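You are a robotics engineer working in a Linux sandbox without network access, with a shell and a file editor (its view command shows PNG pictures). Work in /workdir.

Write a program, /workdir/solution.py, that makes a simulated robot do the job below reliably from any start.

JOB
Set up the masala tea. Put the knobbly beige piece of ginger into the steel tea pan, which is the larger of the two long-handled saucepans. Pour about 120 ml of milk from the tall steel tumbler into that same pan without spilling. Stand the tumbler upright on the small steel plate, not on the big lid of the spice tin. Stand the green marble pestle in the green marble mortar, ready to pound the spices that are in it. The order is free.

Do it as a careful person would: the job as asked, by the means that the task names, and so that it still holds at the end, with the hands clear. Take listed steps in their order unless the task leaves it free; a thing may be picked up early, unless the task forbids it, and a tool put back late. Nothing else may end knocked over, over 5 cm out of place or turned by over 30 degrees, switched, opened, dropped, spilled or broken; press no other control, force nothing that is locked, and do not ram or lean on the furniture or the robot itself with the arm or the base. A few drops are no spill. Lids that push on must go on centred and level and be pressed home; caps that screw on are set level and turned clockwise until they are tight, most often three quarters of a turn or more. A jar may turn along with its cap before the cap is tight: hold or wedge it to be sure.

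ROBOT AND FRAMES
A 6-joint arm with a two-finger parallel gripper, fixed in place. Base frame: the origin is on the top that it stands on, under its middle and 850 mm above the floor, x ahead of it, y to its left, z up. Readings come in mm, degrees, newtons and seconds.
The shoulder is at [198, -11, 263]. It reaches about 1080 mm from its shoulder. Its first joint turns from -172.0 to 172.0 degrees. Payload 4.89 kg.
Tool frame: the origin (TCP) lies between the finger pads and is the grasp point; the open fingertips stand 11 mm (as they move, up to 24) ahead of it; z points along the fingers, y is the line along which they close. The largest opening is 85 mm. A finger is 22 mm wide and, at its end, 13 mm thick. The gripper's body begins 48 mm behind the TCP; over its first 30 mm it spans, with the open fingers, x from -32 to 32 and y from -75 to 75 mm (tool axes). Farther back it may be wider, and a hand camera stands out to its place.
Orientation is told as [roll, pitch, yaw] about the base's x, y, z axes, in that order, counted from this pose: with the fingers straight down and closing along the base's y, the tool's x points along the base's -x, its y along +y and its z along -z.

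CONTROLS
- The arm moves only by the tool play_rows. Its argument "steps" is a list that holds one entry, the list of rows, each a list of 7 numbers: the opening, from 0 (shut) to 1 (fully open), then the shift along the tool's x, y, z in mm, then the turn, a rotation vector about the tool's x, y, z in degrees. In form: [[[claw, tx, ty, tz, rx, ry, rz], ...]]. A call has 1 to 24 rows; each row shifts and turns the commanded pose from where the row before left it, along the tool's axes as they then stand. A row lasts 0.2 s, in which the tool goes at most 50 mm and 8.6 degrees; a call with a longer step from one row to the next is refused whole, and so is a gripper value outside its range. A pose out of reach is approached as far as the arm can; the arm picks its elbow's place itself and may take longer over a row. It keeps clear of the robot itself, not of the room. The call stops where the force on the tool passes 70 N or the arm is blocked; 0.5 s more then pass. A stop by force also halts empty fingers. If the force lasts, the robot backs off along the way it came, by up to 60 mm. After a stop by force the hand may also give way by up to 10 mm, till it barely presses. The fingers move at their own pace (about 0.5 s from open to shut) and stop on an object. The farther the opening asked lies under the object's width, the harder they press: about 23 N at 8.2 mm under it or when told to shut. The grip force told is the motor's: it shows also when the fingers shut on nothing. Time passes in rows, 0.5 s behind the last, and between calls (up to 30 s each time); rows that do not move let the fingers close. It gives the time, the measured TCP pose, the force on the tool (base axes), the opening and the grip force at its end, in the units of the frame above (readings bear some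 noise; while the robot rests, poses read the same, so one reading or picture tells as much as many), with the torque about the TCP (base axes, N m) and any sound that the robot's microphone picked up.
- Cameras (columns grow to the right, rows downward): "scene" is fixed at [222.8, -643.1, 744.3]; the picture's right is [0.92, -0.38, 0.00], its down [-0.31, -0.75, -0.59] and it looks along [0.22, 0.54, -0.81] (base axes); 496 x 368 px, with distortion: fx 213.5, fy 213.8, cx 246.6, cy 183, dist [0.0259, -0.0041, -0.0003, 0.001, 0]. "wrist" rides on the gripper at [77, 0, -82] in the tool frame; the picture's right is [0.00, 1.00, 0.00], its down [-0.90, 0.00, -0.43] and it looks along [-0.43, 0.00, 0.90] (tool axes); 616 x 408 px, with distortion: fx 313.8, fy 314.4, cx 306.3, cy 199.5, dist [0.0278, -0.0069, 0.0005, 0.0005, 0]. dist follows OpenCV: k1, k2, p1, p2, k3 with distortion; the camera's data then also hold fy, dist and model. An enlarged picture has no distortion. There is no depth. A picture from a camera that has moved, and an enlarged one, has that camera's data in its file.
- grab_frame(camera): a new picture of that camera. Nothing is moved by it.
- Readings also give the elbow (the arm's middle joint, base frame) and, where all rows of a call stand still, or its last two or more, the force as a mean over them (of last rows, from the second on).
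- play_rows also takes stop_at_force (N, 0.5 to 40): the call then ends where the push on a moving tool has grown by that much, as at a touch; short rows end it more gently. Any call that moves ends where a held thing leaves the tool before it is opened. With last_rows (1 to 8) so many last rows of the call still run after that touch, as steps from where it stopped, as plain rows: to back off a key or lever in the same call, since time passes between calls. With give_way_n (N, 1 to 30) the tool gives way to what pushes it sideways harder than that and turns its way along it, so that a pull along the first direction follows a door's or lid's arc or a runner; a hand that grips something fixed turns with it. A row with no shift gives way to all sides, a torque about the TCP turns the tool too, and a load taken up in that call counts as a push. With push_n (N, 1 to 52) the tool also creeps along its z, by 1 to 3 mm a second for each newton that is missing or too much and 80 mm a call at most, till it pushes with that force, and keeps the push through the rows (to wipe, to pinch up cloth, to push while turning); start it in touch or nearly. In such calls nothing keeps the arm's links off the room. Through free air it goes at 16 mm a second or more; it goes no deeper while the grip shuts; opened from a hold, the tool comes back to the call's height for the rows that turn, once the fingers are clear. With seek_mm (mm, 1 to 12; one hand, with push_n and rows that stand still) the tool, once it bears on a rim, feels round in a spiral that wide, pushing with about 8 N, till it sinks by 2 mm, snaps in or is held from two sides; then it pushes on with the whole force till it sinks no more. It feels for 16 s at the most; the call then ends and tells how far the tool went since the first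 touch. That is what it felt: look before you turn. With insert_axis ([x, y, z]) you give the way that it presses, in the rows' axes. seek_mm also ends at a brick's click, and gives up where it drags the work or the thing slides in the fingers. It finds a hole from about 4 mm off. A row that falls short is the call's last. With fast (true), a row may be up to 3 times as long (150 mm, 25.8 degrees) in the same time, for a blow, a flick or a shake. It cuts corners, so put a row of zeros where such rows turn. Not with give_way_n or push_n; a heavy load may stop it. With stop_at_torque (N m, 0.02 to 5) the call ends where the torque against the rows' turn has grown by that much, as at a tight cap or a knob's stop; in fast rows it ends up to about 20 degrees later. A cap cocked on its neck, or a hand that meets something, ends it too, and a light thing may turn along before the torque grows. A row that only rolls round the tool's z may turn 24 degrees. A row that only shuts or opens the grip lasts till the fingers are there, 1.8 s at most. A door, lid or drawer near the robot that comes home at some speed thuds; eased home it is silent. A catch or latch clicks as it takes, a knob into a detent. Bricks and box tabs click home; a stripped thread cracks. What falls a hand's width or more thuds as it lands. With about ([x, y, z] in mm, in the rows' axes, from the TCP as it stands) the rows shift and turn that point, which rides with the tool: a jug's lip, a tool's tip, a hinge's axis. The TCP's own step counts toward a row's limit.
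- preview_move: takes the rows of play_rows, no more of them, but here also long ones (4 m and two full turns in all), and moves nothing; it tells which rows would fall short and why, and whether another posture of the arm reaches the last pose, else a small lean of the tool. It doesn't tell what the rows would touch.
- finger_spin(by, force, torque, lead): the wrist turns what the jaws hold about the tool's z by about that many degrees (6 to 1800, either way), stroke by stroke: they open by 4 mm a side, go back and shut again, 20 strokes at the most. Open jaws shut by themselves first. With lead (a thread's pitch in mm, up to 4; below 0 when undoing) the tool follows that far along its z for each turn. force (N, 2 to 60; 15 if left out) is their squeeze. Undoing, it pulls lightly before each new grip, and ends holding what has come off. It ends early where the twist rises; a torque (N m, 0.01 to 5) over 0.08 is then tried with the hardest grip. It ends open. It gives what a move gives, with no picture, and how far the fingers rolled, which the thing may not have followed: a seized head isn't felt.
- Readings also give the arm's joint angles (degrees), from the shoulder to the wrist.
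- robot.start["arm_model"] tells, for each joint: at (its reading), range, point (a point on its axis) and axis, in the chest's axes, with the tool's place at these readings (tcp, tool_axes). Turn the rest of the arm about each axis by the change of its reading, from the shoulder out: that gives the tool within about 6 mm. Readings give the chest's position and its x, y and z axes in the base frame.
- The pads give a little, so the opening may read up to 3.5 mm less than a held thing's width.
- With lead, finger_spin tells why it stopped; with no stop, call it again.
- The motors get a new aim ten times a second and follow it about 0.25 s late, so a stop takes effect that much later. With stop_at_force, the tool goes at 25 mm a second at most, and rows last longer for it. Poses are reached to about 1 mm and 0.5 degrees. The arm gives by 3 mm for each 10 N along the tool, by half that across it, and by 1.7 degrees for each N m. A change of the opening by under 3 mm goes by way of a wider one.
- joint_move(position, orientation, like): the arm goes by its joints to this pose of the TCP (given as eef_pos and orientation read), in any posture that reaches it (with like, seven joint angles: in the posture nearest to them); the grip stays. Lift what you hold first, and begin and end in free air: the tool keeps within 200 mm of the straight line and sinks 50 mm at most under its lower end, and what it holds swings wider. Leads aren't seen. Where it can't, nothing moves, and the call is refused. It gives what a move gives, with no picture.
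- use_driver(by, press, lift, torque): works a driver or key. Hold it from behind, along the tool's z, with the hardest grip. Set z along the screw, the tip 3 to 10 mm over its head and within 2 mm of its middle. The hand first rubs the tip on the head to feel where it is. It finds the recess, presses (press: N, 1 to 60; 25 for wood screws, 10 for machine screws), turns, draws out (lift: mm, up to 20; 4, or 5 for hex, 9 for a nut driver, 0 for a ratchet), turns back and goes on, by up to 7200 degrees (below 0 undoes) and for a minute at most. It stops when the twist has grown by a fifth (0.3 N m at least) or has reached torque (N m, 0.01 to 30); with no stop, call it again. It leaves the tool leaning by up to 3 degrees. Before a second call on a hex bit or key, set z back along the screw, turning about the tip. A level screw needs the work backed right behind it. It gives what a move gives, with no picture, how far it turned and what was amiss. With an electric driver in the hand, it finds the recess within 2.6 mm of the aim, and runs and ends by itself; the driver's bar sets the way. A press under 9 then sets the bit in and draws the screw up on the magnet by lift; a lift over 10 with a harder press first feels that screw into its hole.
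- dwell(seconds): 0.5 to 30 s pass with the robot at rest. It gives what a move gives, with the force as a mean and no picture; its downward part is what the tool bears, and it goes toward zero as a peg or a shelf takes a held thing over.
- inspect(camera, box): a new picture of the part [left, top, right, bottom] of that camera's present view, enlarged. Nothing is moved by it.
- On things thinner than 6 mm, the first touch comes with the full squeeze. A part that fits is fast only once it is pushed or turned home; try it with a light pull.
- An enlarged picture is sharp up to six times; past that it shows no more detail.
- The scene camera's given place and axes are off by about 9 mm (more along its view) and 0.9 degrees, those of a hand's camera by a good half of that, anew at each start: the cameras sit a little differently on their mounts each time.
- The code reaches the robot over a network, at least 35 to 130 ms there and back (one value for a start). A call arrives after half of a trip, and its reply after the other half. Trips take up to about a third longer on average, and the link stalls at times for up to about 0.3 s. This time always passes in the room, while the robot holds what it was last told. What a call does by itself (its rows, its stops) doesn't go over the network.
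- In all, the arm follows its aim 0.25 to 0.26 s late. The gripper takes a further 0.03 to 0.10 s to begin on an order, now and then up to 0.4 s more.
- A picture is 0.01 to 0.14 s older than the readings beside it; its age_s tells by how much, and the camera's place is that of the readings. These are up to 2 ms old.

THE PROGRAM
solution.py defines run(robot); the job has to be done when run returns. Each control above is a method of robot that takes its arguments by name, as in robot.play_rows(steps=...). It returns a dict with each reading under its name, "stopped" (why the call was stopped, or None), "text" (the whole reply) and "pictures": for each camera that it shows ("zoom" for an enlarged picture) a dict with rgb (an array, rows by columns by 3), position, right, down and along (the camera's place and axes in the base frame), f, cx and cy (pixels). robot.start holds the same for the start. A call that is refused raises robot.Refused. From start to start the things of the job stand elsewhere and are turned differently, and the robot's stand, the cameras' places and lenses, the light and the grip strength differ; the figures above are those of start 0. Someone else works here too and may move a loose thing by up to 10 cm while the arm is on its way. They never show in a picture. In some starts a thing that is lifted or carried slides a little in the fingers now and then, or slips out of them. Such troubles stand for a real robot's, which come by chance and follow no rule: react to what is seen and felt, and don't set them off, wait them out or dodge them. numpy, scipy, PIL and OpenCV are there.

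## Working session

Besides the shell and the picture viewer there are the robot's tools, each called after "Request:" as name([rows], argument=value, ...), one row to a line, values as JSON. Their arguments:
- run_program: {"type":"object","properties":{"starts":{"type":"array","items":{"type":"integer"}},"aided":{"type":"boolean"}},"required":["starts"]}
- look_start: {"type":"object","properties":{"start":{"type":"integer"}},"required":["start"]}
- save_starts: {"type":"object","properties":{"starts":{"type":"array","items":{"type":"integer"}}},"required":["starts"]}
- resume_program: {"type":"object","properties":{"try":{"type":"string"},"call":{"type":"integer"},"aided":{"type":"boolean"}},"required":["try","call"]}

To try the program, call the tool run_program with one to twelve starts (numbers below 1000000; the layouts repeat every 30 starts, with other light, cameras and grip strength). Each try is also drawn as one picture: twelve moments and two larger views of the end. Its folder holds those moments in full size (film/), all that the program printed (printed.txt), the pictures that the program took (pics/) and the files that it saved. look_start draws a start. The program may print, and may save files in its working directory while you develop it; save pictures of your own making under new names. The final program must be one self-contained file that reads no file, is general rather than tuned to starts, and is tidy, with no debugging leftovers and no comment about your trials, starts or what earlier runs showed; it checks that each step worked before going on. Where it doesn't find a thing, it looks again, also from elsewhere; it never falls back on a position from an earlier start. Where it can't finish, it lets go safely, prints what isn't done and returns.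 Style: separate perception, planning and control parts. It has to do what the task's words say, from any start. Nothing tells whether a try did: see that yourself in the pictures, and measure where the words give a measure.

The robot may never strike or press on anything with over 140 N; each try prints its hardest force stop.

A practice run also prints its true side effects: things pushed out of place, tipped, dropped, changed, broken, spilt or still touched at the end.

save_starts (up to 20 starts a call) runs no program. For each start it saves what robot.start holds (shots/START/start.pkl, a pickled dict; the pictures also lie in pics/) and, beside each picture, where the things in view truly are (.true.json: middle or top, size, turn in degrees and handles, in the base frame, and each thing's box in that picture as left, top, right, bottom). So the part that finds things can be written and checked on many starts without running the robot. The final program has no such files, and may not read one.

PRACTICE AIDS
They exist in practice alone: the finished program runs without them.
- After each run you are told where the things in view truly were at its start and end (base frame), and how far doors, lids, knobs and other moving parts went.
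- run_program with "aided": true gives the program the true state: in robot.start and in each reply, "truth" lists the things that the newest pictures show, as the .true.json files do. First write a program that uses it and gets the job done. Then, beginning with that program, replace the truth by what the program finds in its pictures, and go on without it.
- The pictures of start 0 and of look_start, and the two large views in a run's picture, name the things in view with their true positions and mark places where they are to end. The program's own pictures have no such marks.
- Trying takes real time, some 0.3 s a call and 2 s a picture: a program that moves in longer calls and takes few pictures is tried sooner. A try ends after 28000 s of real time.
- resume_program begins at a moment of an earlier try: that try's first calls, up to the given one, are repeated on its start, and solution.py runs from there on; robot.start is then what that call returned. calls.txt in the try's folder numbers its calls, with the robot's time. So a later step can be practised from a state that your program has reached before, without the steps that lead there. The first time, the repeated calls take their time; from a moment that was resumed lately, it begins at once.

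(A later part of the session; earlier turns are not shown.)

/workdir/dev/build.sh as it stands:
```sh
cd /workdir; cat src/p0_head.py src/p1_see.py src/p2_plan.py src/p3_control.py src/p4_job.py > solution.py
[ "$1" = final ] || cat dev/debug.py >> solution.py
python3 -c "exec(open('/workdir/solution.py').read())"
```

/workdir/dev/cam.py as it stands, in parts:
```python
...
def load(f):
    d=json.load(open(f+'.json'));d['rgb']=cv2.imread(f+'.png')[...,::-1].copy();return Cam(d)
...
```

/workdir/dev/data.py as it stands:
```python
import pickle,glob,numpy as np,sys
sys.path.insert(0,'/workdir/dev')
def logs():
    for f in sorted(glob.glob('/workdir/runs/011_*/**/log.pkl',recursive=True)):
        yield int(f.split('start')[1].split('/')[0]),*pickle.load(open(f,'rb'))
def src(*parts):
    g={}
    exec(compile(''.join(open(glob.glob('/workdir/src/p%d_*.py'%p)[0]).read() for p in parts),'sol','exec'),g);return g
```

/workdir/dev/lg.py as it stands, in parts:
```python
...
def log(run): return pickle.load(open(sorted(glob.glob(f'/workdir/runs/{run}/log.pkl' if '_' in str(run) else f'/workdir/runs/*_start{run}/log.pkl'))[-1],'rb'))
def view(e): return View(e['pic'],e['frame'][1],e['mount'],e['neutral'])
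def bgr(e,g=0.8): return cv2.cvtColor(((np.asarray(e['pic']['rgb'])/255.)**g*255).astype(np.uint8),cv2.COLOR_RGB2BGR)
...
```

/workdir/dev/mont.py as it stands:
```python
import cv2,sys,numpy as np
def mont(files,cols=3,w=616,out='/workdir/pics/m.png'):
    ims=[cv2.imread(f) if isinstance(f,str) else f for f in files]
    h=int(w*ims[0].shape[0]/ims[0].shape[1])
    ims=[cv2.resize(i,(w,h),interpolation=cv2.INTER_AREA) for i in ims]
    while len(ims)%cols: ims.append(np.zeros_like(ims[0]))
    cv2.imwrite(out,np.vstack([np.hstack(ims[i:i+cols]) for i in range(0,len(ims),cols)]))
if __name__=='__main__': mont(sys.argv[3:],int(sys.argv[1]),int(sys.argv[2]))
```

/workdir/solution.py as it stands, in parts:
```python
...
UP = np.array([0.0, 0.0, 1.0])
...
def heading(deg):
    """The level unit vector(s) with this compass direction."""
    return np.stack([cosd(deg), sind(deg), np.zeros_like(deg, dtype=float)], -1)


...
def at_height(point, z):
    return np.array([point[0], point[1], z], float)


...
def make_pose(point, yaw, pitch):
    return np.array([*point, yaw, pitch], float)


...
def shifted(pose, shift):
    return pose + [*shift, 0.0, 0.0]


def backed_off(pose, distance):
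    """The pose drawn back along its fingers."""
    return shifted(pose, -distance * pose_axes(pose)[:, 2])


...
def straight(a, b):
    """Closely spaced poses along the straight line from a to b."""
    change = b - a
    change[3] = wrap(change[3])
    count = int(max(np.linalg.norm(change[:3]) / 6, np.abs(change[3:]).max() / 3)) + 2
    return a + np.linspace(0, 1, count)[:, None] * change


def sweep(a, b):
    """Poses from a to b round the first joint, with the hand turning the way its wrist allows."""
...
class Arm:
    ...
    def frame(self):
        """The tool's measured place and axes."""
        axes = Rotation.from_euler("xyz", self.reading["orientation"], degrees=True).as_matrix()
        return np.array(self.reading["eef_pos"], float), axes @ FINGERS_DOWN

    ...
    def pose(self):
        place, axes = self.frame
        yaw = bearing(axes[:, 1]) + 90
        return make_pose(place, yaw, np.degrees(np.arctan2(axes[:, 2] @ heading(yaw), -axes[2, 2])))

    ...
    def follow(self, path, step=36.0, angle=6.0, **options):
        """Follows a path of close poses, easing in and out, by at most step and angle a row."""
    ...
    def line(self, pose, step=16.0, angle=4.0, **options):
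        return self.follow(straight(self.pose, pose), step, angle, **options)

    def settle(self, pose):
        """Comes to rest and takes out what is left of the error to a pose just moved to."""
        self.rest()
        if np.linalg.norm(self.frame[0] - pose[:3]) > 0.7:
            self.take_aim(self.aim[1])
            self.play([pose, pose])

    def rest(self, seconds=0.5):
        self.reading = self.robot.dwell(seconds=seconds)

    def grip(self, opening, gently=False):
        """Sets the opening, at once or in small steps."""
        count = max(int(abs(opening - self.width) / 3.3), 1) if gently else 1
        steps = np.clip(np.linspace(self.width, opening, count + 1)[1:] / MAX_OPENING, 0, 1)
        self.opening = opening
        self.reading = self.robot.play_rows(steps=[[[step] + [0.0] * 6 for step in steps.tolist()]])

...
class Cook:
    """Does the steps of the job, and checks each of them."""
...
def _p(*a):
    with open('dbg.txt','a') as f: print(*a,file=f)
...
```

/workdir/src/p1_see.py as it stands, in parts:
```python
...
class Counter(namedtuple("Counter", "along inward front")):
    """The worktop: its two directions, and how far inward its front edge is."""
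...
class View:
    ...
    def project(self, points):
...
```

```bash
cd /workdir && grep -H -E "find_held_tumbler" runs/0*/dbg.txt | sed -E 's/runs\///; s/\/dbg.txt//; s/find_held_tumbler hold foot//' | awk '{split($1,a,":"); if (a[1]!=p) printf "\n%s: ", a[1]; p=a[1]; s=$0; sub(/^[^ ]* /,"",s); gsub(/ -?0\. /," ",s); gsub(/ +/," ",s); sub(/pic[0-9]+/,"",s); printf "%s | ", s}' | cut -c1-900; echo; grep -E "find_held|TROUBLE|take tumbler" runs/024_start150/dbg.txt | sed -E 's/find_held_tumbler hold foot//' | cut -c1-110 | tail -n +25
```

```text
013_start61: [-69.1 18.1] up79.9 0.82  | [-69.1 18.1] up79.9 0.82  | [-69. 18.3] up79.5 0.81  | [-69.3 18.3] up79.5 0.85  | [-66.8 24.7] up75.9 0.89  | [-67. 24.9] up75.6 0.83  | [-67.2 25.3] up75.7 0.75  | [-58.7 31.4] up70.9 0.92  | 
013_start63: [-68.5 18.3] up80.4 0.86  | [-68.5 18.3] up80.4 0.86  | [-68.4 18.9] up79.8 0.85  | [-67.8 18.9] up79.7 0.89  | [-68.8 20.2] up78.7 0.85  | 
013_start64: [-68.8 17.4] up79.7 0.91  | [-68.8 17.4] up79.7 0.91  | [-67.6 22.3] up77.0 0.82  | [-68.1 22.4] up77.0 0.84  | [-66.3 25.7] up75.3 0.86  | [-65.8 26. ] up75.1 0.88  | [-65.9 26.9] up74.3 0.78  | [-65. 27.8] up72.6 0.85  | 
013_start66: [-67.9 15.4] up79.9 0.88  | [-67.9 15.6] up79.9 0.85  | [-68.4 14.9] up79.9 0.81  | [-66.7 17.5] up78.2 0.88  | [-63.8 22.4] up74.7 0.86  | [-63.9 23. ] up74.6 0.88  | [-64.1 24.5] up74.1 0.82  | [-55. 25.1] up73.9 0.88  | 
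013_start67: [-67.2 18.9] up79.1 0.88  | [-67.2 18.9] up79.0 0.85  | [-59.7 18.8] up77.5 0.90  | [-59.4 18.7] up77.5 0.90  | [-59.1 20.1] up77.1 0.90  | 
013_start68: [-68. 18.4] up79.8 0.88  | [-67.9 18.4] up79.8 0.88  | [-68.2 17.7] up79.3 0.83  | [-68.1 19.5] up78.0 0.80  | [-63.8 23.5] up76.2 0.85  | 
013_start70: [-68.1 18.1] up79.5 0.84  | [-68.1 18.1] up79.6 0.84  | [-66.7 17.9] up79.9 0.95  | [-66.5 17.8] up79.9 0.91  | [-61.6 17.2] up79.6 0.88  | 
013_start71: [-67.4 17. ] up79.7 0.91  | [-67.4 17. ] up79.7 0.93  | [-66.9 17.8] up79.2 0.80  | [-67.1 17.6] up79.3 0.83  | [-62.7 21.2] up77.7 0.93  | 
013_start72: [-68.8 18.6] up79.3 0.81  | [-68.8 18.5] up79.3 0.82  | [-68.8 17.2] up79.5 0.83  | [-68.7 17.5] up79.3 0.90  | [-68.6 18.9] up79.2 0.89  | 
016_start92: [-67.7 17.4] up79.4 0.91  | [-67.7 17.4] up79.4 0.91  | [-67.7 18.6] up79.0 0.81  | [-67.8 18.6] up78.9 0.83  | [-63.9 31.9] up69.4 0.96  | [-63.4 32.4] up69.0 0.88  | [-64.4 31.4] up69.8 0.93  | [-63.3 33. ] up68.7 0.88  | [-63.6 33.4] up68.6 0.95  | [-63.7 31.7] up69.5 0.95  | [-63.4 33.3] up68.6 0.92  | [-63.2 34. ] up68.2 0.97  | [-67.2 16.1] up79.8 0.91  | [-67.2 16.2] up79.8 0.91  | [-67.1 16.9] up79.3 0.80  | [-67.8 17.7] up79.2 0.86  | [-67.3 18.3] up78.7 0.89  | 
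016_start93: [-68.1 16.7] up79.8 0.83  | [-68.1 16.5] up79.8 0.84  | [-68.9 15.6] up79.1 0.81  | [-69.1 16.1] up79.1 0.86  | [-66. 21.] up77.2 0.76  | 
016_start94: [-67.8 19. ] up79.0 0.85  | [-67.7 19. ] up79.0 0.84  | [-68.1 18.1] up79.2 0.84  | [-68.1 18.4] up79.1 0.84  | [-67.6 21.5] up77.5 0.85  | 
018_start120: [-54.9 17.8] up78.9 0.89  | [-26.8 69.8] up40.1 0.54  | [-32.8 68.8] up42.9 0.39  | [-43.1 49.3] up55.4 0.42  | 
018_start121: [-55.3 17.3] up78.5 0.85  | [-74.3 28.7] up73.5 0.47  | [-50.5 74.1] up56.8 0.50  | [-68.6 39.1] up67.0 0.50  | [-54.9 17.8] up78.8 0.83  | [-54.7 16. ] up79.5 0.93  | [-54.6 15.7] up79.5 0.98  | [-45. 17.4] up77.5 0.71  | 
018_start122: [-54.6 16.2] up79.0 0.95  | [51.4 93.2] up-2.5 0.19  | [-54.7 16.1] up79.1 0.93  | [-55. 16.5] up78.8 0.95  | [-54.9 16.5] up78.8 0.98  | [-52.3 19.3] up76.9 0.95  | [-52.1 19.4] up76.8 0.93  | [-52.1 19.3] up76.9 0.92  | [-51.9 20.2] up76.7 0.89  | [-54.4 16.4] up79.1 0.94  | [-52.1 16.8] up79.1 0.93  | [-53.8 17.3] up79.2 0.98  | [-53.8 17. ] up78.9 0.98  | 
018_start123: [-54.8 16.8] up78.8 0.86  | [-55.5 14.9] up79.0 0.95  | [-55.4 14.9] up78.8 0.89  | [-53.8 18.7] up76.7 0.92  | [-53.7 19. ] up76.5 0.92  | [-54.3 18.8] up76.8 0.82  | [-49.3 19.8] up76.0 0.95  | [-48.8 20. ] up76.0 0.94  | [-49.4 19.9] up76.1 0.81  | [-49.1 20.1] up76.0 0.95  | [-49. 19.9] up76.0 0.96  | [-49.6 20.1] up76.1 0.80  | [-49.2 20.1] up76.1 0.94  | [-49. 20.1] up76.0 0.94  | [-49.4 20. ] up76.2 0.83  | [-42.6 22. ] up75.2 0.83  | 
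018_start141: [-54.8 16.2] up78.5 0.89  | [-54.6 15.8] up78.7 0.92  | [-54.3 16. ] up78.5 0.91  | [-54.6 16.3] up78.0 0.83  | 
018_start148: [-54.9 14.5] up79.1 0.88  | [-50.9 15.9] up78.0 0.99  | [-51. 16.3] up77.8 0.99  | [-42.7 17.7] up77.6 0.67  | 
024_start150: [-66.4 16. ] up80.9 0.77  w72.5 | [-66.5 22.3] up78.2 0.83  w72.2 | [-66.5 22.2] up78.3 0.84  w72.2 | [-66.1 22.1] up78.4 0.86  w72.2 | [-66.3 22.1] up78.6 0.88  w72.2 | [-66.3 22.5] up78.3 0.82  w72.2 | [-66.1 23.4] up77.5 0.83  w72.2 | [-66. 23.2] up77.9 0.98  w72.2 | [-67.4 19.2] up79.6 0.91  w71.6 | [-67.7 20.4] up78.3 0.85  w71.6 | [-67.7 20.5] up78.3 0.84  w71.6 | [-67.7 20.4] up78.2 0.84  w71.6 | [-67.4 19.9] up78.9 0.92  w71.6 | [-64.9 30.1] up71.5 0.98  w71.0 | [-63.4 34.6] up68.0 0.91  w71.0 | [-63. 35.4] up67.8 0.92  w71.0 | [-67.1 19. ] up79.8 0.94  w70.5 | [-65.5 19.1] up79.8 0.93  w70.2 | [-62.7 24. ] up77.3 0.83  w69.7 | [-62.7 24.2] up77.2 0.89  w69.7 | [-62.7 24.4] up77.2 0.88  w69.7 | [-63.1 23.9] up77.3 0.84  w69.7 | [-62.7 25.6] up76.3 0.81  w69.7 | [-59.8 25.2] up79.6 0.92  w69.5 | [-67.2 20.4] up79.5 0.94  w70.6 | [-67.6 20.3] up79.0 0.84  w70.6 | [-67
024_start151: [-66.6 18.1] up79.3 0.89  w71.8 | [-67.3 16.8] up79.3 0.83  w71.8 | [-67.3 17.4] up78.8 0.84  w71.8 | [-65.3 23.6] up74.4 0.93  w71.3 | [-64.4 25.9] up73.5 0.89  w71.3 | [-66.8 16.9] up79.7 0.88  w71.3 | [-67.5 15.2] up79.9 0.84  w71.3 | [-67.7 16.7] up79.2 0.84  w71.3 | [-66.5 19.1] up78.1 0.88  w71.3 | [-66.6 19. ] up78.1 0.89  w71.3 | 
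024_start152: [-67. 18.1] up79.3 0.88  w71.3 | [-66.7 18.3] up79.2 0.80  w71.3 | [-66.6 18.2] up79.1 0.82  w71.3 | [-65.9 19.5] up78.7 0.85  w71.3 | [-65.6 19.5] up78.9 0.88  w71.3 | 
024_start154: [-66.2 18.3] up79.8 0.93  w72.3 | [-66.1 19.1] up79.0 0.85  w72.3 | [-66. 19.3] up78.9 0.82  w72.3 | [-53.5 25.7] up73.2 0.79  w68.4 | [-54. 25.] up73.4 0.84  w68.4 | 
024_start155: [-67.6 17.9] up79.2 0.98  w71.6 | [-66.5 21.5] up77.9 0.86  w70.3 | [-66.4 21. ] up78.0 0.85  w70.3 | [-66.6 21.6] up78.0 0.74  w70.3 | [-66.4 20.8] up78.2 0.85  w70.3 | 
024_start157: [-83.1 25.1] up75.0 0.48  w74.9 | [-75.9 35.2] up68.6 0.50  w74.9 | [-66. 18.8] up79.4 0.94  w71.4 | [-46.3 31.8] up59.5 0.34  w75.0 | [-67.1 18.2] up79.7 1.00  w71.3 | [-67.5 18.8] up78.9 0.81  w71.3 | [-67.7 18.5] up79.1 0.88  w71.3 | [-64.1 29.5] up71.0 0.91  w70.7 | [-63.5 31.9] up70.0 0.98  w70.7 | [-66.4 18.6] up79.7 0.92  w72.0 | [-67.2 19.2] up78.9 0.81  w72.0 | [-67.4 19.9] up78.8 0.83  w72.0 | [-66.5 22.6] up77.3 0.81  w72.0 | [-65.9 22.2] up77.6 0.88  w72.0 | 

[467] [-63.4   0.   34.6] up68.0 0.91 pic91 w71.0
[467] TROUBLE in locate the pan is not seen [ 619.3 -263.4  319.9  105.9   43.9] 71.0 stopped in row 17: the f
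[472] [-63.    0.   35.4] up67.8 0.92 pic92 w71.0
[518] take tumbler [ 347.9 -364.9   68.5   42.    80. ] w70.5 hold foot[-66.4   0.7  16.3] up80.3
[522] [-67.1   0.   19. ] up79.8 0.94 pic99 w70.5
[529] [-65.5   0.   19.1] up79.8 0.93 pic100 w70.2
[534] [-62.7   0.   24. ] up77.3 0.83 pic101 w69.7
[538] [-62.7   0.   24.2] up77.2 0.89 pic102 w69.7
[542] [-62.7   0.   24.4] up77.2 0.88 pic103 w69.7
[547] [-63.1   0.   23.9] up77.3 0.84 pic104 w69.7
[552] [-62.7   0.   25.6] up76.3 0.81 pic105 w69.7
[552] TROUBLE in locate the pan is not seen [ 551.  -272.8  302.4   87.9   50.1] 69.7 stopped in row 16: the f
[558] [-59.8   0.   25.2] up79.6 0.92 pic106 w69.5
[601] take tumbler [ 347.6 -367.3   68.5   42.    80. ] w70.6 hold foot[-67.    1.1  16.7] up80.1
[605] [-67.2   0.   20.4] up79.5 0.94 pic113 w70.6
[612] [-67.6   0.   20.3] up79.0 0.84 pic114 w70.6
[616] [-67.5   0.   20.4] up79.0 0.85 pic115 w70.6
[620] [-67.7   0.   20.1] up79.1 0.83 pic116 w70.6
[625] [-67.2   0.   19.6] up79.8 0.86 pic117 w70.6
[630] [-64.3   0.   26.7] up75.5 0.92 pic118 w69.9
[634] [-61.3   0.   31.7] up72.7 0.82 pic119 w69.9
[634] TROUBLE in locate the pan is not seen [ 589.8 -280.8  306.2   95.2   48.1] 69.9 stopped in row 18: the f
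[640] [-61.    0.   32.6] up72.3 0.94 pic120 w69.9
[682] take tumbler [ 346.7 -368.9   68.5   42.    80. ] w70.0 hold foot[-66.2   0.9  16.2] up80.4
[686] [-66.8   0.   18.5] up79.9 0.95 pic127 w70.0
[693] [-67.2   0.   19.1] up79.4 0.85 pic128 w70.0
[697] [-64.5   0.   23.6] up77.1 0.86 pic129 w70.0
[701] [-64.3   0.   24. ] up77.0 0.92 pic130 w70.0
[705] [-60.4   0.   30.5] up73.6 0.86 pic131 w69.4
[709] [-60.7   0.   30.1] up74.3 0.90 pic132 w69.4
[713] [-57.    0.   35.1] up72.2 0.94 pic133 w69.0
[713] TROUBLE in locate the pan is not seen [ 401.6 -182.   310.8   30.9   46.3] 69.0 stopped in row 18: the f
[719] [-57.    0.   34.1] up74.0 0.97 pic134 w69.0
[765] take tumbler [ 347.5 -373.2   68.5   48.    80. ] w71.3 hold foot[-66.5   0.3  16.3] up80.2
[769] [-66.7   0.   18.1] up80.0 0.85 pic141 w71.3
[776] [-66.9   0.   19.2] up78.8 0.80 pic142 w71.3
[781] [-67.    0.   19.6] up78.8 0.85 pic143 w71.3
[785] [-63.3  -0.   23.9] up72.1 0.70 pic144 w70.8
[789] [-63.4   0.   31.5] up70.0 0.95 pic145 w70.6
[793] [-63.2   0.   31.3] up70.0 0.98 pic146 w70.6
[797] [-61.8   0.   34. ] up67.7 0.83 pic147 w70.5
[797] TROUBLE in locate the pan is not seen [ 704.9 -192.7  323.7  141.7   42.4] 70.5 stopped in row 18: the f
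[804] [-61.6   0.   33.5] up67.7 0.96 pic148 w70.5
[850] take tumbler [ 346.6 -372.3   68.5   42.    80. ] w70.7 hold foot[-67.2   1.1  16.3] up80.2
[854] [-67.7   0.   18.8] up79.8 0.91 pic155 w70.7
[860] [-80.8  -0.  -14. ] up101.0 0.39 pic156 w75.2
[860] TROUBLE in snap the tumbler has slid in the fingers [ 499.  -305.3  330.2   71.7   52.3] 75.2 stopped in
[865] [-93.5   0.   21.3] up80.3 0.91 pic157 w75.2
[918] take tumbler [ 350.2 -374.5   68.5   42.    80. ] w74.9 hold foot[-66.7   0.7  17. ] up80.3
[922] [-70.2   0.   58.7] up55.3 0.99 pic166 w74.5
[922] TROUBLE in snap the tumbler has slid in the fingers [ 231.7 -333.3   92.4   61.8   53. ] 74.5 stopped in
[927] [-69.7   0.   59.1] up54.9 0.92 pic167 w74.5
[980] take tumbler [ 354.1 -376.    68.5   48.    80. ] w72.7 hold foot[-67.2   0.1  16. ] up80.5
[984] [-68.1   0.   19.1] up79.2 0.73 pic176 w72.7
[988] [-67.6   0.   17.5] up80.3 0.91 pic177 w72.7
[1017] TROUBLE in go there is no clear way [ 671.3 -449.2  444.   135.4    8. ] 85.0 stopped in row 18: the fo
[1017] TROUBLE in go there is no clear way [ 671.3 -449.2  444.   135.4    8. ] 85.0 stopped in row 18: the fo
```

```bash
cd /workdir && sed -n 160,183p runs/024_start157/calls.txt | cut -c1-150; cat > dev/x_slip.py <<'EOF'

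def _th(c,tag):
    r=c.robot.r.grab_frame(camera='wrist');T=r.get('truth') or []
    T=T['things'] if isinstance(T,dict) else T
    P,A=c.arm.frame;o=''
    for x in T:
        if x['name']=='tall steel tumbler': o=f"mid {A.T@(np.array(x['centre'])-P)} tilt {x.get('tilt')}"
    _p(tag,'t',c.arm.reading['t'],c.arm.pose,o,'w',c.arm.width,'N',c.arm.reading['gripper_force'],np.array(c.arm.reading['wrist_force']))
def _run(robot):
    c=Cook(robot);a=c.arm;a.opening=0.
    _th(c,'start');home=a.pose
    far=make_pose((618.9,-421.7,327.),-23.7,51.4)
    up=make_pose(at_height(home,250),*home[3:])
    route=np.vstack([straight(home,up)[:-1],sweep(up,make_pose(at_height(far,330),*far[3:]))])
    for trip in range(TRIPS):
        idx=np.linspace(0,len(route)-1,6).round().astype(int)
        for i,j in zip(idx,idx[1:]):
            a.follow(route[i:j+1],26.);_th(c,f'trip{trip}')
            if a.width<10: return
        a.rest(5.);_th(c,'rest')
        route=route[::-1]
EOF
sh dev/build.sh; echo "TRIPS=4" >> solution.py; cat dev/x_slip.py >> solution.py
```

```text
160 434.2 s play_rows
161 439.2 s play_rows
162 440.3 s dwell
163 441.3 s play_rows
164 443.3 s play_rows
165 444.1 s play_rows
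166 445.7 s play_rows
167 476.3 s dwell
168 506.9 s dwell
169 508.0 s dwell
170 508.1 s grab_frame
171 509.3 s preview_move
172 513.7 s play_rows
173 514.8 s dwell
174 545.4 s dwell
175 576.0 s dwell
176 577.1 s dwell
177 577.2 s grab_frame
178 578.9 s dwell
179 579.2 s preview_move
180 582.8 s play_rows
181 583.9 s dwell
182 587.2 s play_rows
183 588.6 s play_rows
```

Request:
resume_program(try="024_start157", call=169, aided=true)

```text
start 157: the program ran to its end; ended at 513 s after 7 calls; force stops 0; side effects: milk tumbler tipped; spilled 196 ml or g; milk tumbler was dropped, not set down; something was spilt; picture: runs/025_start157/film.png
truly, at the start (base frame, mm): ginger piece middle [463.0, -644.0, 7.0], turned 80.0 degrees; steel tea pan middle [772.0, -461.0, 176.0], turned 135.0 degrees; tall steel tumbler middle [366.0, -345.0, 53.0], turned -179.0 degrees; small steel plate middle [306.0, -118.0, 7.0], turned 178.0 degrees; marble pestle middle [562.0, -513.0, 15.0], turned -89.0 degrees; marble mortar middle [497.0, -493.0, 27.0], turned -45.0 degrees
truly, at the end (base frame, mm): steel tea pan middle [772.0, -461.0, 176.0], turned 135.0 degrees; tall steel tumbler middle [359.0, -357.0, 34.0], turned -152.0 degrees; small steel plate middle [306.0, -118.0, 7.0], turned 178.0 degrees; marble pestle middle [562.0, -513.0, 15.0], turned -89.0 degrees; marble mortar middle [497.0, -493.0, 27.0], turned -45.0 degrees; small steel cup middle [481.0, -276.0, 15.0], turned -45.0 degrees; cardamom cup middle [540.0, -68.0, 23.0], turned -45.0 degrees; cloves cup middle [604.0, -85.0, 23.0], turned -45.0 degrees; cumin cup middle [523.0, -4.0, 23.0], turned -45.0 degrees
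truly, parts that move: left burner knob turns from 0 (shut) to 165 (open) degrees: 0 at the start, 0 to 0 on the way, 0 at the end; right burner knob turns from 0 (shut) to 165 (open) degrees: 0 at the start, 0 to 0 on the way, 0 at the end; left pantry cupboard door turns from 0 (shut) to 108 (open) degrees: 0 at the start, 0 to 0 on the way, 0 at the end
calls 4 pics 0 cpu 0 t 512.7
```

```bash
cd /workdir && grep -v miss runs/025_start157/dbg.txt | cut -c1-200
```

```text
start t 506.4 [ 354.8 -353.2   92.1   42.2   79.9] mid [-13.6  -0.3   9.9] tilt 0 w 72.0 N 30.1 [ 0.2  0.2 -3.4]
trip0 t 509.0 [ 352.7 -353.1  155.9   42.2   79.9] mid [-13.4  -0.2   9.9] tilt 0 w 72.0 N 29.8 [-0.7  0.5 -2.3]
[3] STOP t: 511.6
eef_pos: [355.2, -351.4, 221.2]
orientation: [2.3, 79.7, -135.4]
wrist_force: [0.4, 0.2, -0.6]
ft_torque: [-0.01, 0.02, -0.02]
width: 0.0
gripper_force: 25.2
joint angles: [-91.7, 28.5, 0.0, 106.0, 59.3, 44.9, 10.1]
elbow: [62.6, -204.8, 634.5]
joints allow a turn about the tool's z of: [16
[4] SOUND .0, 59.3, 44.9, 10.1]
elbow: [62.6, -204.8, 634.5]
chest position: [0.0, 0.0, 262.9]
chest axes: [[1.0, 0.0, 0.0], [0.0, 1.0, 0.0], [0.0, 0.0, 1.0]]
heard: thud
trip0 t 512.7 [ 355.2 -351.4  221.2   42.2   79.7] mid [-184.4    5.3   32.5] tilt 85 w 0.0 N 24.8 [ 0.9  0.3 -0.5]
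```

```bash
cd /workdir && cat > dev/x_slip.py <<'EOF'

def _th(c,tag,say=True):
    r=c.robot.r.grab_frame(camera='wrist');T=r.get('truth') or []
    T=T['things'] if isinstance(T,dict) else T
    P,A=c.arm.frame;o='';C=None
    for x in T:
        if x['name']=='tall steel tumbler': C=np.array(x['centre']);o=f"mid {A.T@(C-P)} tilt {x.get('tilt')}"
    if say: _p(tag,'t',c.arm.reading['t'],c.arm.pose[2:],o,'w',c.arm.width,'N',c.arm.reading['gripper_force'])
    return C
def _run(robot):
    c=Cook(robot);a=c.arm
    far=make_pose((618.9,-421.7,330.),-23.7,FARPITCH);takes=0;trips=0
    while trips<TRIPS:
        C=_th(c,'see');g=make_pose(at_height(C,104.5-DEPTH)-AHEAD*heading(42.),42.,PITCH)
        a.line(backed_off(g,70));a.line(g,8.);a.settle(g);a.grip(60,gently=True);a.grip(0.);w0=a.width
        m0=a.frame[1].T@(_th(c,'TAKE')-a.frame[0])
        home=shifted(g,45*UP);a.line(home,8.);_th(c,'lift')
        up=make_pose(at_height(home,250),*home[3:])
        route=np.vstack([straight(home,up)[:-1],sweep(up,far)])
        while trips<TRIPS:
            trips+=1
            for r in (route,route[::-1]):
                for part in (r[:len(r)//2+1],r[len(r)//2:]):
                    a.follow(part,26.);C=_th(c,f'trip{trips}')
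                    if a.width<10: return
            m=a.frame[1].T@(C-a.frame[0])
            if np.linalg.norm(m-m0)>10: break
        a.line(shifted(g,-15*UP),1.5,stop_at_force=2.5);a.grip(85,gently=True);a.line(backed_off(g,70))
EOF
sh dev/build.sh; echo "TRIPS,DEPTH,AHEAD,PITCH,FARPITCH=8,50,5,80,52" >> solution.py; cat dev/x_slip.py >> solution.py
```

```text
(no output)
```

Request:
resume_program(try="024_start157", call=159, aided=true)

```text
start 157: the program ran to its end; ended at 627 s after 122 calls; force stops 0; side effects: none; picture: runs/026_start157/film.png
truly, at the start (base frame, mm): ginger piece middle [463.0, -644.0, 7.0], turned 80.0 degrees; steel tea pan middle [772.0, -461.0, 176.0], turned 135.0 degrees; tall steel tumbler middle [366.0, -345.0, 53.0], turned -179.0 degrees; small steel plate middle [306.0, -118.0, 7.0], turned 178.0 degrees; marble pestle middle [562.0, -513.0, 15.0], turned -89.0 degrees; marble mortar middle [497.0, -493.0, 27.0], turned -45.0 degrees
truly, at the end (base frame, mm): steel tea pan middle [772.0, -461.0, 176.0], turned 135.0 degrees; tall steel tumbler middle [366.0, -345.0, 53.0], turned 177.0 degrees; small steel plate middle [306.0, -118.0, 7.0], turned 178.0 degrees; marble pestle middle [562.0, -513.0, 15.0], turned -89.0 degrees; marble mortar middle [497.0, -493.0, 27.0], turned -45.0 degrees; small steel cup middle [481.0, -276.0, 15.0], turned -45.0 degrees; cardamom cup middle [540.0, -68.0, 23.0], turned -45.0 degrees; cloves cup middle [604.0, -85.0, 23.0], turned -45.0 degrees; left burner knob middle [692.0, -628.0, 56.0], turned to 0.0 degrees (shut 0.0, open 165.0)
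truly, parts that move: left burner knob turns from 0 (shut) to 165 (open) degrees: 0 at the start, 0 to 0 on the way, 0 at the end; right burner knob turns from 0 (shut) to 165 (open) degrees: 0 at the start, 0 to 0 on the way, 0 at the end; left pantry cupboard door turns from 0 (shut) to 108 (open) degrees: 0 at the start, 0 to 0 on the way, 0 at the end; right crockery cupboard door turns from 0 (shut) to 108 (open) degrees: 0 at the start, 0 to 0 on the way, 0 at the end
calls 81 pics 0 cpu 2 t 626.7
```

```bash
cd /workdir && grep -v miss runs/026_start157/dbg.txt | cut -c1-200
```

```text
see t 431.6 [85.7 42.3 80. ] mid [-14.1   3.9 108.6] tilt 0 w 85.4 N 0.1
TAKE t 440.9 [54.  41.9 80. ] mid [-0.1  0.1  5. ] tilt 0 w 69.1 N 26.5
lift t 443.2 [98.6 41.9 80. ] mid [-0.8  0.   4.7] tilt 0 w 69.1 N 26.3
trip1 t 446.1 [254.2  37.5  77.8] mid [-32.6  -1.1   6.5] tilt 5 w 73.7 N 30.3
trip1 t 450.4 [330.2 -23.7  52.2] mid [-28.6  -0.4   7.5] tilt 30 w 72.5 N 28.4
trip1 t 454.8 [253.4  39.7  78.9] mid [-21.8  -0.4  10.2] tilt 0 w 71.7 N 30.5
trip1 t 457.2 [100.9  41.7  79.9] mid [-21.5  -0.3  10. ] tilt 1 w 71.7 N 30.4
see t 466.7 [67.1 41.7 79.8] mid [-0.5  0.6 76.8] tilt 0 w 85.1 N 0.0
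TAKE t 476.0 [54.9 42.2 79.7] mid [-1.   0.2  5.4] tilt 0 w 67.6 N 30.3
lift t 478.1 [99.5 42.3 79.7] mid [-1.5 -0.4  5.6] tilt 0 w 67.6 N 29.8
trip2 t 481.5 [256.5  37.7  78. ] mid [-1.3 -0.6  5.8] tilt 2 w 67.6 N 29.9
trip2 t 487.0 [329.8 -23.5  52. ] mid [-1.8 -0.2  5.5] tilt 28 w 67.6 N 30.4
trip2 t 491.3 [253.8  39.8  78.9] mid [-1.7 -0.7  6.1] tilt 1 w 67.8 N 30.5
trip2 t 493.6 [99.9 42.1 79.9] mid [-1.9  0.5  5.6] tilt 0 w 67.8 N 30.3
trip3 t 495.9 [257.   37.9  78.1] mid [-1.8 -0.7  6. ] tilt 2 w 67.8 N 30.7
trip3 t 500.2 [329.7 -23.4  51.8] mid [-1.6 -0.3  5.5] tilt 28 w 67.8 N 30.5
trip3 t 504.6 [253.   39.8  79. ] mid [-1.9  0.   6.2] tilt 1 w 67.8 N 30.4
trip3 t 506.9 [100.2  42.   79.9] mid [-2.2  0.1  6.1] tilt 0 w 67.8 N 30.6
trip4 t 509.2 [255.8  37.8  78.1] mid [-1.6 -0.5  5.9] tilt 2 w 67.8 N 30.9
trip4 t 513.7 [329.6 -23.6  52.2] mid [-2.7  0.6  5.7] tilt 28 w 67.8 N 30.5
trip4 t 519.1 [254.   40.1  78.8] mid [-2.9  0.1  6.1] tilt 1 w 67.8 N 30.7
trip4 t 522.5 [97.6 42.2 79.9] mid [-2.6 -0.2  5.9] tilt 1 w 67.8 N 30.8
trip5 t 525.9 [257.4  37.7  78.1] mid [-2.1  0.1  6.4] tilt 2 w 67.8 N 30.5
trip5 t 531.3 [329.8 -23.8  51.9] mid [-2.8 -0.1  5.8] tilt 28 w 67.8 N 30.9
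trip5 t 536.7 [252.5  39.8  78.8] mid [-3.4  0.2  6. ] tilt 1 w 67.8 N 30.8
trip5 t 540.1 [100.2  42.1  79.7] mid [-3.2  0.4  6.1] tilt 1 w 67.8 N 30.8
trip6 t 542.4 [255.4  38.   77.9] mid [-3.2 -0.5  6.3] tilt 2 w 67.8 N 31.1
trip6 t 546.8 [329.3 -23.6  52. ] mid [-3.3  0.6  6.1] tilt 28 w 67.8 N 30.7
trip6 t 552.2 [254.6  40.   79. ] mid [-3.5 -0.4  5.9] tilt 1 w 67.8 N 31.0
trip6 t 554.5 [98.6 42.  79.7] mid [-3.5  0.6  6.3] tilt 1 w 67.8 N 30.8
trip7 t 557.0 [254.5  37.8  78. ] mid [-3.3 -0.3  6.3] tilt 2 w 67.8 N 30.6
trip7 t 562.4 [326.8 -23.7  52. ] mid [0.5 0.1 6.9] tilt 28 w 67.7 N 29.4
trip7 t 567.9 [256.3  40.   78.9] mid [ 6.1 -0.5  6.4] tilt 1 w 66.4 N 26.3
trip7 t 571.8 [98.2 42.1 79.6] mid [11.   0.   5.8] tilt 1 w 65.6 N 29.9
see t 586.1 [66.9 42.1 79.7] mid [-0.3 -2.2 76.2] tilt 0 w 85.3 N 0.1
TAKE t 593.9 [54.5 42.2 79.8] mid [-0.5  0.5  5.4] tilt 0 w 67.7 N 29.9
lift t 596.2 [99.6 42.1 79.7] mid [-0.6 -0.1  5.4] tilt 0 w 67.7 N 30.2
trip8 t 598.5 [256.6  38.   78. ] mid [-0.5 -0.2  5.2] tilt 2 w 67.7 N 29.3
trip8 t 603.9 [328.7 -23.5  51.7] mid [3.2 0.3 6.7] tilt 27 w 67.1 N 27.7
trip8 t 609.4 [255.6  39.8  78.8] mid [ 8.7 -0.   6.1] tilt 1 w 66.1 N 25.1
trip8 t 612.8 [98.2 42.3 79.9] mid [ 9.1 -0.1  6.7] tilt 2 w 66.1 N 25.0
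```

```bash
cd /workdir && grep -v -E "dwell|miss" runs/018_start123/dbg.txt | sed -n '/take tumbler/,/tumbler_on_plate/p' | cut -c1-170 | head -70; grep -v -E "dwell|miss" runs/018_start148/dbg.txt | sed -n '/take tumbler/,/tumbler_on_plate/p' | cut -c1-170 | head -40; cat dev/t_held.py; diff src_v17/p2_plan.py src/p2_plan.py | head -120
```

```text
[106] take tumbler [ 320.  -258.9   56.5   60.    80. ] w69.9 hold foot[-54.8   0.3  14.2] up80.0
[108] weigh 283.5 [60. 80.]
[110] find_held_tumbler hold foot[-54.8  -0.   16.8] up78.8 0.86 pic18
[110] take_tumbler milk 202
[115] weigh 279.6 [-23.7  50.7]
[117] confirm pan True [ 826.8 -514.3  209. ] az0 el90 pic19
[119] find_held_tumbler hold foot[-55.5  -0.   14.9] up79.0 0.95 pic20
[123] find_held_tumbler hold foot[-55.4  -0.   14.9] up78.8 0.89 pic21
[131] weigh 179.1 [-24.   50.6]
[131] pour_once asked 120 extra 0.0 got 100 total 100
[133] find_held_tumbler hold foot[-53.8  -0.   18.7] up76.7 0.92 pic22
[133] tumbler_has_swung False
[137] weigh 171.7 [-24.   48.4]
[139] confirm pan True [ 827.1 -514.   209. ] az0 el90 pic23
[141] find_held_tumbler hold foot[-53.7  -0.   19. ] up76.5 0.92 pic24
[145] find_held_tumbler hold foot[-54.3  -0.   18.8] up76.8 0.82 pic25
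[153] weigh 160.8 [-23.9  48.6]
[153] pour_once asked 20 extra 0.0 got 11 total 111
[155] find_held_tumbler hold foot[-49.3  -0.   19.8] up76.0 0.95 pic26
[155] tumbler_has_swung False
[159] weigh 160.3 [-23.9  47.7]
[161] confirm pan True [ 827.2 -514.5  209. ] az0 el90 pic27
[163] find_held_tumbler hold foot[-48.8  -0.   20. ] up76.0 0.94 pic28
[167] find_held_tumbler hold foot[-49.4  -0.   19.9] up76.1 0.81 pic29
[176] weigh 159.3 [-23.9  47.7]
[176] pour_once asked 9 extra 0.0 got 1 total 112
[178] find_held_tumbler hold foot[-49.1  -0.   20.1] up76.0 0.95 pic30
[178] tumbler_has_swung False
[182] weigh 155.4 [-23.9  47.7]
[184] confirm pan True [ 826.7 -514.3  209. ] az0 el90 pic31
[186] find_held_tumbler hold foot[-49.   -0.   19.9] up76.0 0.96 pic32
[190] find_held_tumbler hold foot[-49.6  -0.   20.1] up76.1 0.80 pic33
[199] weigh 154.9 [-24.   47.6]
[199] pour_once asked 8 extra 1.2 got 0 total 113
[201] find_held_tumbler hold foot[-49.2  -0.   20.1] up76.1 0.94 pic34
[201] tumbler_has_swung False
[205] weigh 149.9 [-24.   47.6]
[207] confirm pan True [ 827.1 -514.3  209. ] az0 el90 pic35
[209] find_held_tumbler hold foot[-49.   -0.   20.1] up76.0 0.94 pic36
[214] find_held_tumbler hold foot[-49.4  -0.   20. ] up76.2 0.83 pic37
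[223] weigh 147.5 [-24.1  47.4]
[223] pour_once asked 7 extra 2.4 got 2 total 115
[228] confirm plate True [295.2 -90.2  12.5] az0 el90 pic38
[233] find_held_tumbler hold foot[-42.6  -0.   22. ] up75.2 0.83 pic39
[236] touch_down 3.82 [293.3 -89.5]
[238] stand_tumbler True
[242] confirm tumbler False [295.2 -90.2 108.5] az0 el90 pic40
[247] confirm tumbler True [293.2 -92.  108.5] az0 el90 pic41
[251] confirm plate True [294.8 -88.7  12.5] az0 el90 pic42
[251] tumbler_on_plate True
[100] take tumbler [ 300.6 -389.6   56.5   54.    80. ] w67.9 hold foot[-55.    0.7  14.7] up80.1
[102] weigh 281.6 [54. 80.]
[104] find_held_tumbler hold foot[-54.9  -0.   14.5] up79.1 0.88 pic18
[104] take_tumbler milk 202
[108] weigh 282.1 [-23.7  51.1]
[110] confirm pan True [ 826.7 -514.7  209. ] az0 el90 pic19
[112] find_held_tumbler hold foot[-50.9  -0.   15.9] up78.0 0.99 pic20
[116] find_held_tumbler hold foot[-51.   -0.   16.3] up77.8 0.99 pic21
[124] weigh 163.3 [-24.1  50.6]
[124] pour_once asked 120 extra 0.0 got 119 total 119
[128] confirm plate True [ 350.3 -171.    12.5] az0 el90 pic22
[132] find_held_tumbler hold foot[-42.7  -0.   17.7] up77.6 0.67 pic23
[135] touch_down 3.17 [ 347.6 -170.5]
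[137] stand_tumbler True
[141] confirm tumbler False [ 350.3 -171.   108.5] az0 el90 pic24
[145] confirm tumbler True [ 347.  -171.2  108.5] az0 el90 pic25
[149] confirm plate True [ 350.9 -169.4   12.5] az0 el90 pic26
[149] tumbler_on_plate True
import sys,time;sys.path.insert(0,'/workdir/dev')
from lg import *
E=[]
for r in ('019_start121','019_start123','019_start141'):
    for i,e in enumerate(log(r)):
        if 'truth' not in e or i%2: continue
        t=time.time();h,s=find_held_tumbler(view(e),e['frame']);P,A=e['frame'];T=e['truth']
        mid=A.T@(np.array(T['centre'])-P);err=h.foot+52.6*h.axis-mid
        tilt=angle_between(A@h.axis,UP)
        E.append((*err[[0,2]],tilt-T['tilt'] if T['tilt']>15 else np.nan,s))
        if s<.7 or np.abs(err[[0,2]]).max()>2.5 or (T['tilt']>15 and abs(tilt-T['tilt'])>1.6): print(r,i,mid,err,f'tilt {tilt:.1f} {T["tilt"]} s{s:.2f} t{time.time()-t:.1f}')
E=np.array(E);print(len(E),np.nanmean(E,0)*10,np.nanstd(E,0)*10)
for r,I in (('018_start120',(18,19,21,22)),('018_start121',(21,23,24,25,37)),('018_start122',(27,28,31,32,33,34)),('018_start148',(23,)),('016_start92',(22,23,26,30))):
    L=log(r)
    for i in I:
        e=L[i];h,s=find_held_tumbler(view(e),e['frame']);print(r,i,h.foot+52.6*h.axis,f'{upright_pitch(h):.1f} {s:.2f}')
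10c10,11
< RAKE_OPENING = 7.0
---
> RAKE_OPENING, RAKE_RUN_UP = 7.0, 16.0
> TUMBLER_GRASP = 36.0                        # how far under its rim the tumbler is held
11a13,14
> STAND_BACK = 170.0                          # how far short of the pan the tumbler waits
> POUR_LAG = (0.8, 0.014)                     # a brisk pour's tilt beyond the brim-full one, and more for each ml
279c282
<     lift = 0.0 if hold is None else 21.0
---
>     lift = 0.0 if hold is None else 22.0
332c335
<         options.append((0.3 * abs(pitch), along_worktop(descent(behind, 70), way + 16 * unit(way))))
---
>         options.append((0.3 * abs(pitch), along_worktop(descent(behind, 70), way + RAKE_RUN_UP * unit(way))))
346,347c349,350
<     """From the side, above the milk's weight, with the palm just clear of the rim."""
<     point = rim.centre - 34.5 * UP
---
>     """From the side, well above the milk's weight, with the palm just clear of the rim."""
>     point = rim.centre - TUMBLER_GRASP * UP
377c380
<     """Clear paths that rake the ginger or drag the pestle to where a firm grasp has room."""
---
>     """Clear paths that rake the ginger or drag the pestle, past all else, to where a firm grasp has room."""
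379c382,383
<         grasps, shoves, direction, half = ginger_grasps, ginger_rakes, bearing(SHOULDER - thing.centre), 14.0
---
>         grasps, shoves, direction = ginger_grasps, ginger_rakes, bearing(SHOULDER - thing.centre)
>         body, distances = thing.centre[None], (100, 70, 140, 45, 180)
381,390c385,395
<         grasps, shoves, direction, half = pestle_grasps, pestle_drags, bearing(thing.axis), PESTLE_HALF
<     for gap, distance, swing in product((6.0, 4.0, 1.0), (100, 70, 140, 45, 180), (0, 15, -15, 30, -30, 45, -45)):
<         way = distance * heading(direction + swing)
<         ends = thing.centre + way + np.outer([-half, half], thing.axis)
<         track = np.linspace(thing.centre + 0.4 * way, thing.centre + way, 8)
<         if counter.holds(ends, 20).all() and room.distance(track).min() > 18:
<             paths = rank(room, shoves(thing, way), shape, gap)
<             if paths and all(rank(room, grasps(Piece(thing.centre + share * way, thing.axis), True), shape, 6.0)
<                              for share in (0.85, 1.15)):
<                 return paths
---
>         grasps, shoves, direction = pestle_grasps, pestle_drags, bearing(thing.axis)
>         body, distances = at_height(thing.centre, 30) + np.outer([-42, -21, 0, 21, 42], thing.axis), (65, 45, 100, 140)
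>     least = min(room.distance(body).min() - 1.5, 18)
>     ways = [distance * heading(direction + swing) for distance in distances for swing in (0, 15, -15, 30, -30, 45, -45)]
>     ways = [way for way in ways if counter.holds(body + way, 28).all() and room.distance(body + way).min() > 21
>             and room.distance(np.linspace(body, body + way, 12)).min() > least]
>     for gap, way in product((6.0, 1.0), ways):
>         paths = rank(room, shoves(thing, way), shape, gap)
>         if paths and all(rank(room, grasps(Piece(thing.centre + share * way, thing.axis), True), shape, 6.0)
>                          for share in (0.85, 1.15)):
>             return paths
429a435,444
> def pouring_tilt(held, wanted):
>     """The tilt at which a brisk pour lets out the wanted part of the millilitres held."""
>     return tilt_holding(held - wanted) + POUR_LAG[0] + POUR_LAG[1] * wanted
> 
> 
> def tumbler_slide(hold):
>     """How far the tumbler has slid up in the fingers."""
>     return hold.foot @ hold.axis + RIMS["tumbler"].height - TUMBLER_GRASP
> 
> 
438c453
<     rise = 14 + RIMS["tumbler"].height * cosd(min(tilt + 5, 90))
---
>     rise = 14 + (RIMS["tumbler"].height + 10) * cosd(min(tilt + 5, 90))
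449c464
<         back = pour_pose(hold, pan - 150 * heading(yaw) + 20 * UP, yaw, CARRY_TILT)
---
>         back = pour_pose(hold, pan - STAND_BACK * heading(yaw) + 20 * UP, yaw, CARRY_TILT)
454a470,473
> 
> def pour_spot(path, pan):
>     """The point, level with the pan's rim, over which one of those pours keeps the lip."""
>     return pan + at_height(path[3] - path[0], 0) - STAND_BACK * heading(path[0, 3])
```

```bash
cd /workdir && for s in 150 151 152 154 155; do echo == $s; grep -v -E "dwell" runs/024_start$s/dbg.txt | sed -n '/take pestle/,$p' | cut -c1-150; done; grep -h -E "harm|bruis" runs/*/printed.txt runs/*/*.txt | head
```

```text
== 150
[1055] take pestle [ 484.5 -609.9   28.   155.5   35. ] w29.4 hold foot[54.6  0.4 54. ] up-54.9
[1058] miss [3.3 0.8] [ 469.5 -519.9  258.2  155.8    3.7]
[1060] confirm mortar True [ 404.6 -486.3   54. ] az0 el90 pic189
[1066] touch_down 57.14 [ 359.2 -482.7]
[1071] touch_down 22.90 [ 401.1 -472. ]
[1073] rub 21.48
[1075] rub 22.80
[1077] miss [4.4 0.9] [ 417.7 -498.9   97.2   -0.   -55. ]
[1079] rub 21.58
[1081] miss [4.  0.5] [ 417.8 -484.8   96.6    0.1  -55. ]
[1082] rub 17.80
[1086] touch_down 24.30 [ 409.  -472.5]
[1088] miss [4.4 0.6] [ 423.5 -500.5   98.8    0.1  -55. ]
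[1089] rub 19.90
[1092] rub 21.30
[1095] rub 18.92
[1097] rub 18.12
[1101] touch_down 24.32 [ 399.2 -472. ]
[1104] rub 22.42
[1106] rub 23.72
[1108] rub 22.42
[1110] rub 21.22
[1114] touch_down 25.62 [ 408.8 -472.8]
[1117] rub 19.82
[1119] rub 20.02
[1122] rub 20.25
[1124] rub 20.05
[1128] touch_down 25.80 [ 401.4 -471.4]
[1130] miss [5.2 0.8] [ 415.1 -499.1   99.5    0.2  -55.1]
[1132] rub 24.60
[1135] rub 20.80
[1137] rub 21.00
[1139] rub 20.22
[1143] touch_down 26.00 [ 405.3 -472. ]
[1146] rub 20.74
[1148] rub 20.64
[1151] rub 20.67
[1153] rub 20.47
[1153] bed_pestle True
[1161] confirm mortar True [ 402.4 -488.4   54. ] az0 el90 pic190
[1166] find_pestle_in_mortar [ 408.4 -486.9   68.5] az0 el90 0.05 pic191 w84.9
[1166] pestle_stands True
== 151
[285] take pestle [ 339.5 -527.6   27.2  -17.4   42. ] w29.7 hold foot[49.1  0.3 59.3] up-47.9
[289] confirm mortar True [ 473.9 -440.9   54. ] az0 el90 pic45
[295] touch_down 55.03 [ 509.9 -469.8]
[300] touch_down 21.18 [ 465.7 -453.4]
[303] rub 21.60
[306] rub 21.30
[309] rub 17.81
[311] rub 17.12
[311] bed_pestle True
[319] confirm mortar True [ 473.9 -442.7   54. ] az0 el90 pic46
[323] find_pestle_in_mortar [ 473.9 -441.2   68.5] az0 el90 0.04 pic47 w84.8
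[323] pestle_stands True
== 152
[198] take pestle [ 498.7 -476.9   27.2   55.2   42. ] w29.7 hold foot[48.1  0.1 58.9] up-48.1
[201] miss [2.8 0.4] [ 395.  -440.7  256.6   54.8    3.6]
[203] confirm mortar True [ 439.2 -380.8   54. ] az0 el90 pic32
[207] miss [2.7 0.2] [ 453.3 -413.9  131.6  107.9  -48.3]
[209] touch_down 54.85 [ 456.4 -424.8]
[214] touch_down 21.30 [ 426.7 -385.5]
[216] rub 21.60
[218] rub 20.10
[221] rub 17.18
[223] rub 17.20
[223] bed_pestle True
[230] confirm mortar True [ 438.5 -381.9   54. ] az0 el90 pic33
[234] find_pestle_in_mortar [ 438.5 -380.4   68.5] az0 el90 0.05 pic34 w85.3
[234] pestle_stands True
== 154
[182] take pestle [784.6  12.9  27.2 136.3  42. ] w29.0 hold foot[52.4 -0.5 64.1] up-47.5
[186] confirm mortar True [ 725.6 -110.5   54. ] az0 el90 pic31
[192] touch_down 55.59 [ 693.9 -144. ]
[197] touch_down 21.20 [ 716.4 -101.3]
[199] rub 22.20
[201] rub 21.20
[204] rub 21.90
[206] rub 20.90
[210] touch_down 21.00 [719.7 -96.2]
[212] miss [2.6 0.4] [ 748.7 -107.   107.1   47.7  -47.5]
[213] rub 23.58
[215] miss [4.4 0.4] [727.4 -88.3 102.7  47.7 -47.4]
[216] rub 19.16
[219] rub 17.38
[221] rub 17.16
[221] bed_pestle True
[229] confirm mortar True [ 725.4 -111.3   54. ] az0 el90 pic32
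[233] find_pestle_in_mortar [ 728.4 -106.8   68.5] az0 el90 0.08 pic33 w85.3
[233] pestle_stands True
== 155
[204] take pestle [ 417.7 -563.7   27.2  -26.5   42. ] w29.1 hold foot[47.9 -0.1 59.8] up-48.1
[208] confirm mortar True [ 517.2 -457.7   54. ] az0 el90 pic33
[213] touch_down 55.93 [ 508.3 -503.7]
[218] touch_down 21.52 [ 504.6 -452.6]
[220] rub 22.00
[222] rub 22.37
[224] rub 21.77
[226] miss [2.5 0.3] [ 520.3 -444.9   96.8   77.9  -48.3]
[227] rub 19.37
[231] touch_down 21.87 [ 503.7 -450.4]
[233] rub 20.77
[236] rub 19.89
[239] rub 17.49
[241] rub 17.19
[241] bed_pestle True
[249] confirm mortar True [ 515.9 -459.1   54. ] az0 el90 pic34
[253] find_pestle_in_mortar [ 517.4 -457.6   68.5] az0 el90 0.05 pic35 w84.8
[253] pestle_stands True
```

```bash
cd /workdir && python3 - <<'EOF'
import json,glob,collections
keys=collections.Counter();ex={}
for f in glob.glob('shots/*/pics/*.true.json'):
    d=json.load(open(f))
    for x in d['things']:
        keys[(x['name'],tuple(x))]+=1;ex[x['name']]=x
print(d.keys())
for k,v in ex.items():
    if any(w in k for w in('card','clove','pepper','pestle','mortar','milk','tumbler')): print(v)
EOF
```

```text
dict_keys(['time_s', 'things'])
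{'name': 'tall steel tumbler', 'centre': [303.0, -387.0, 53.0], 'size': [78.0, 78.0, 105.0], 'yaw': 158.0, 'tilt': 0, 'foot_top_z': [0.0, 105.0], 'box': [174, 252, 202, 286]}
{'name': 'marble pestle', 'centre': [565.0, -438.0, 15.0], 'size': [101.0, 31.0, 31.0], 'yaw': 59.0, 'tilt': 1, 'foot_top_z': [-1.0, 31.0], 'box': [221, 210, 241, 228]}
{'name': 'marble mortar', 'centre': [399.0, -546.0, 27.0], 'size': [104.0, 104.0, 54.0], 'yaw': -11.0, 'tilt': 0, 'foot_top_z': [0.0, 54.0], 'box': [230, 243, 260, 275]}
{'name': 'black pepper cup', 'centre': [587.0, -21.0, 23.0], 'size': [61.0, 58.0, 38.0], 'yaw': -45.0, 'tilt': 0, 'foot_top_z': [4.0, 42.0], 'box': [238, 178, 251, 190]}
{'name': 'cardamom cup', 'centre': [540.0, -68.0, 23.0], 'size': [61.0, 58.0, 38.0], 'yaw': -45.0, 'tilt': 0, 'foot_top_z': [4.0, 42.0], 'box': [236, 188, 251, 196]}
{'name': 'cardamom pod', 'centre': [551.0, -59.0, 11.0], 'size': [16.0, 8.0, 7.0], 'yaw': 133.0, 'tilt': 16, 'foot_top_z': [5.0, 16.0]}
```

```bash
cd /workdir && python3 - <<'EOF'
import sys;sys.path.insert(0,'dev')
from lg import *
ims=[]
for r,i in (('024_start151',45),('024_start152',32),('024_start154',31),('024_start155',33),('024_start150',189),('024_start157',60)):
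    e=log(r)[i];v=view(e);c=v.project(e['things']['mortar'][0]-20*UP).astype(int)
    im=cv2.copyMakeBorder(bgr(e,.6),80,80,80,80,0)[c[1]+10:c[1]+150,c[0]+10:c[0]+150];ims.append(cv2.resize(im,(560,560),interpolation=cv2.INTER_CUBIC))
mont(ims,3,560)
EOF
```

```text
(no output)
```

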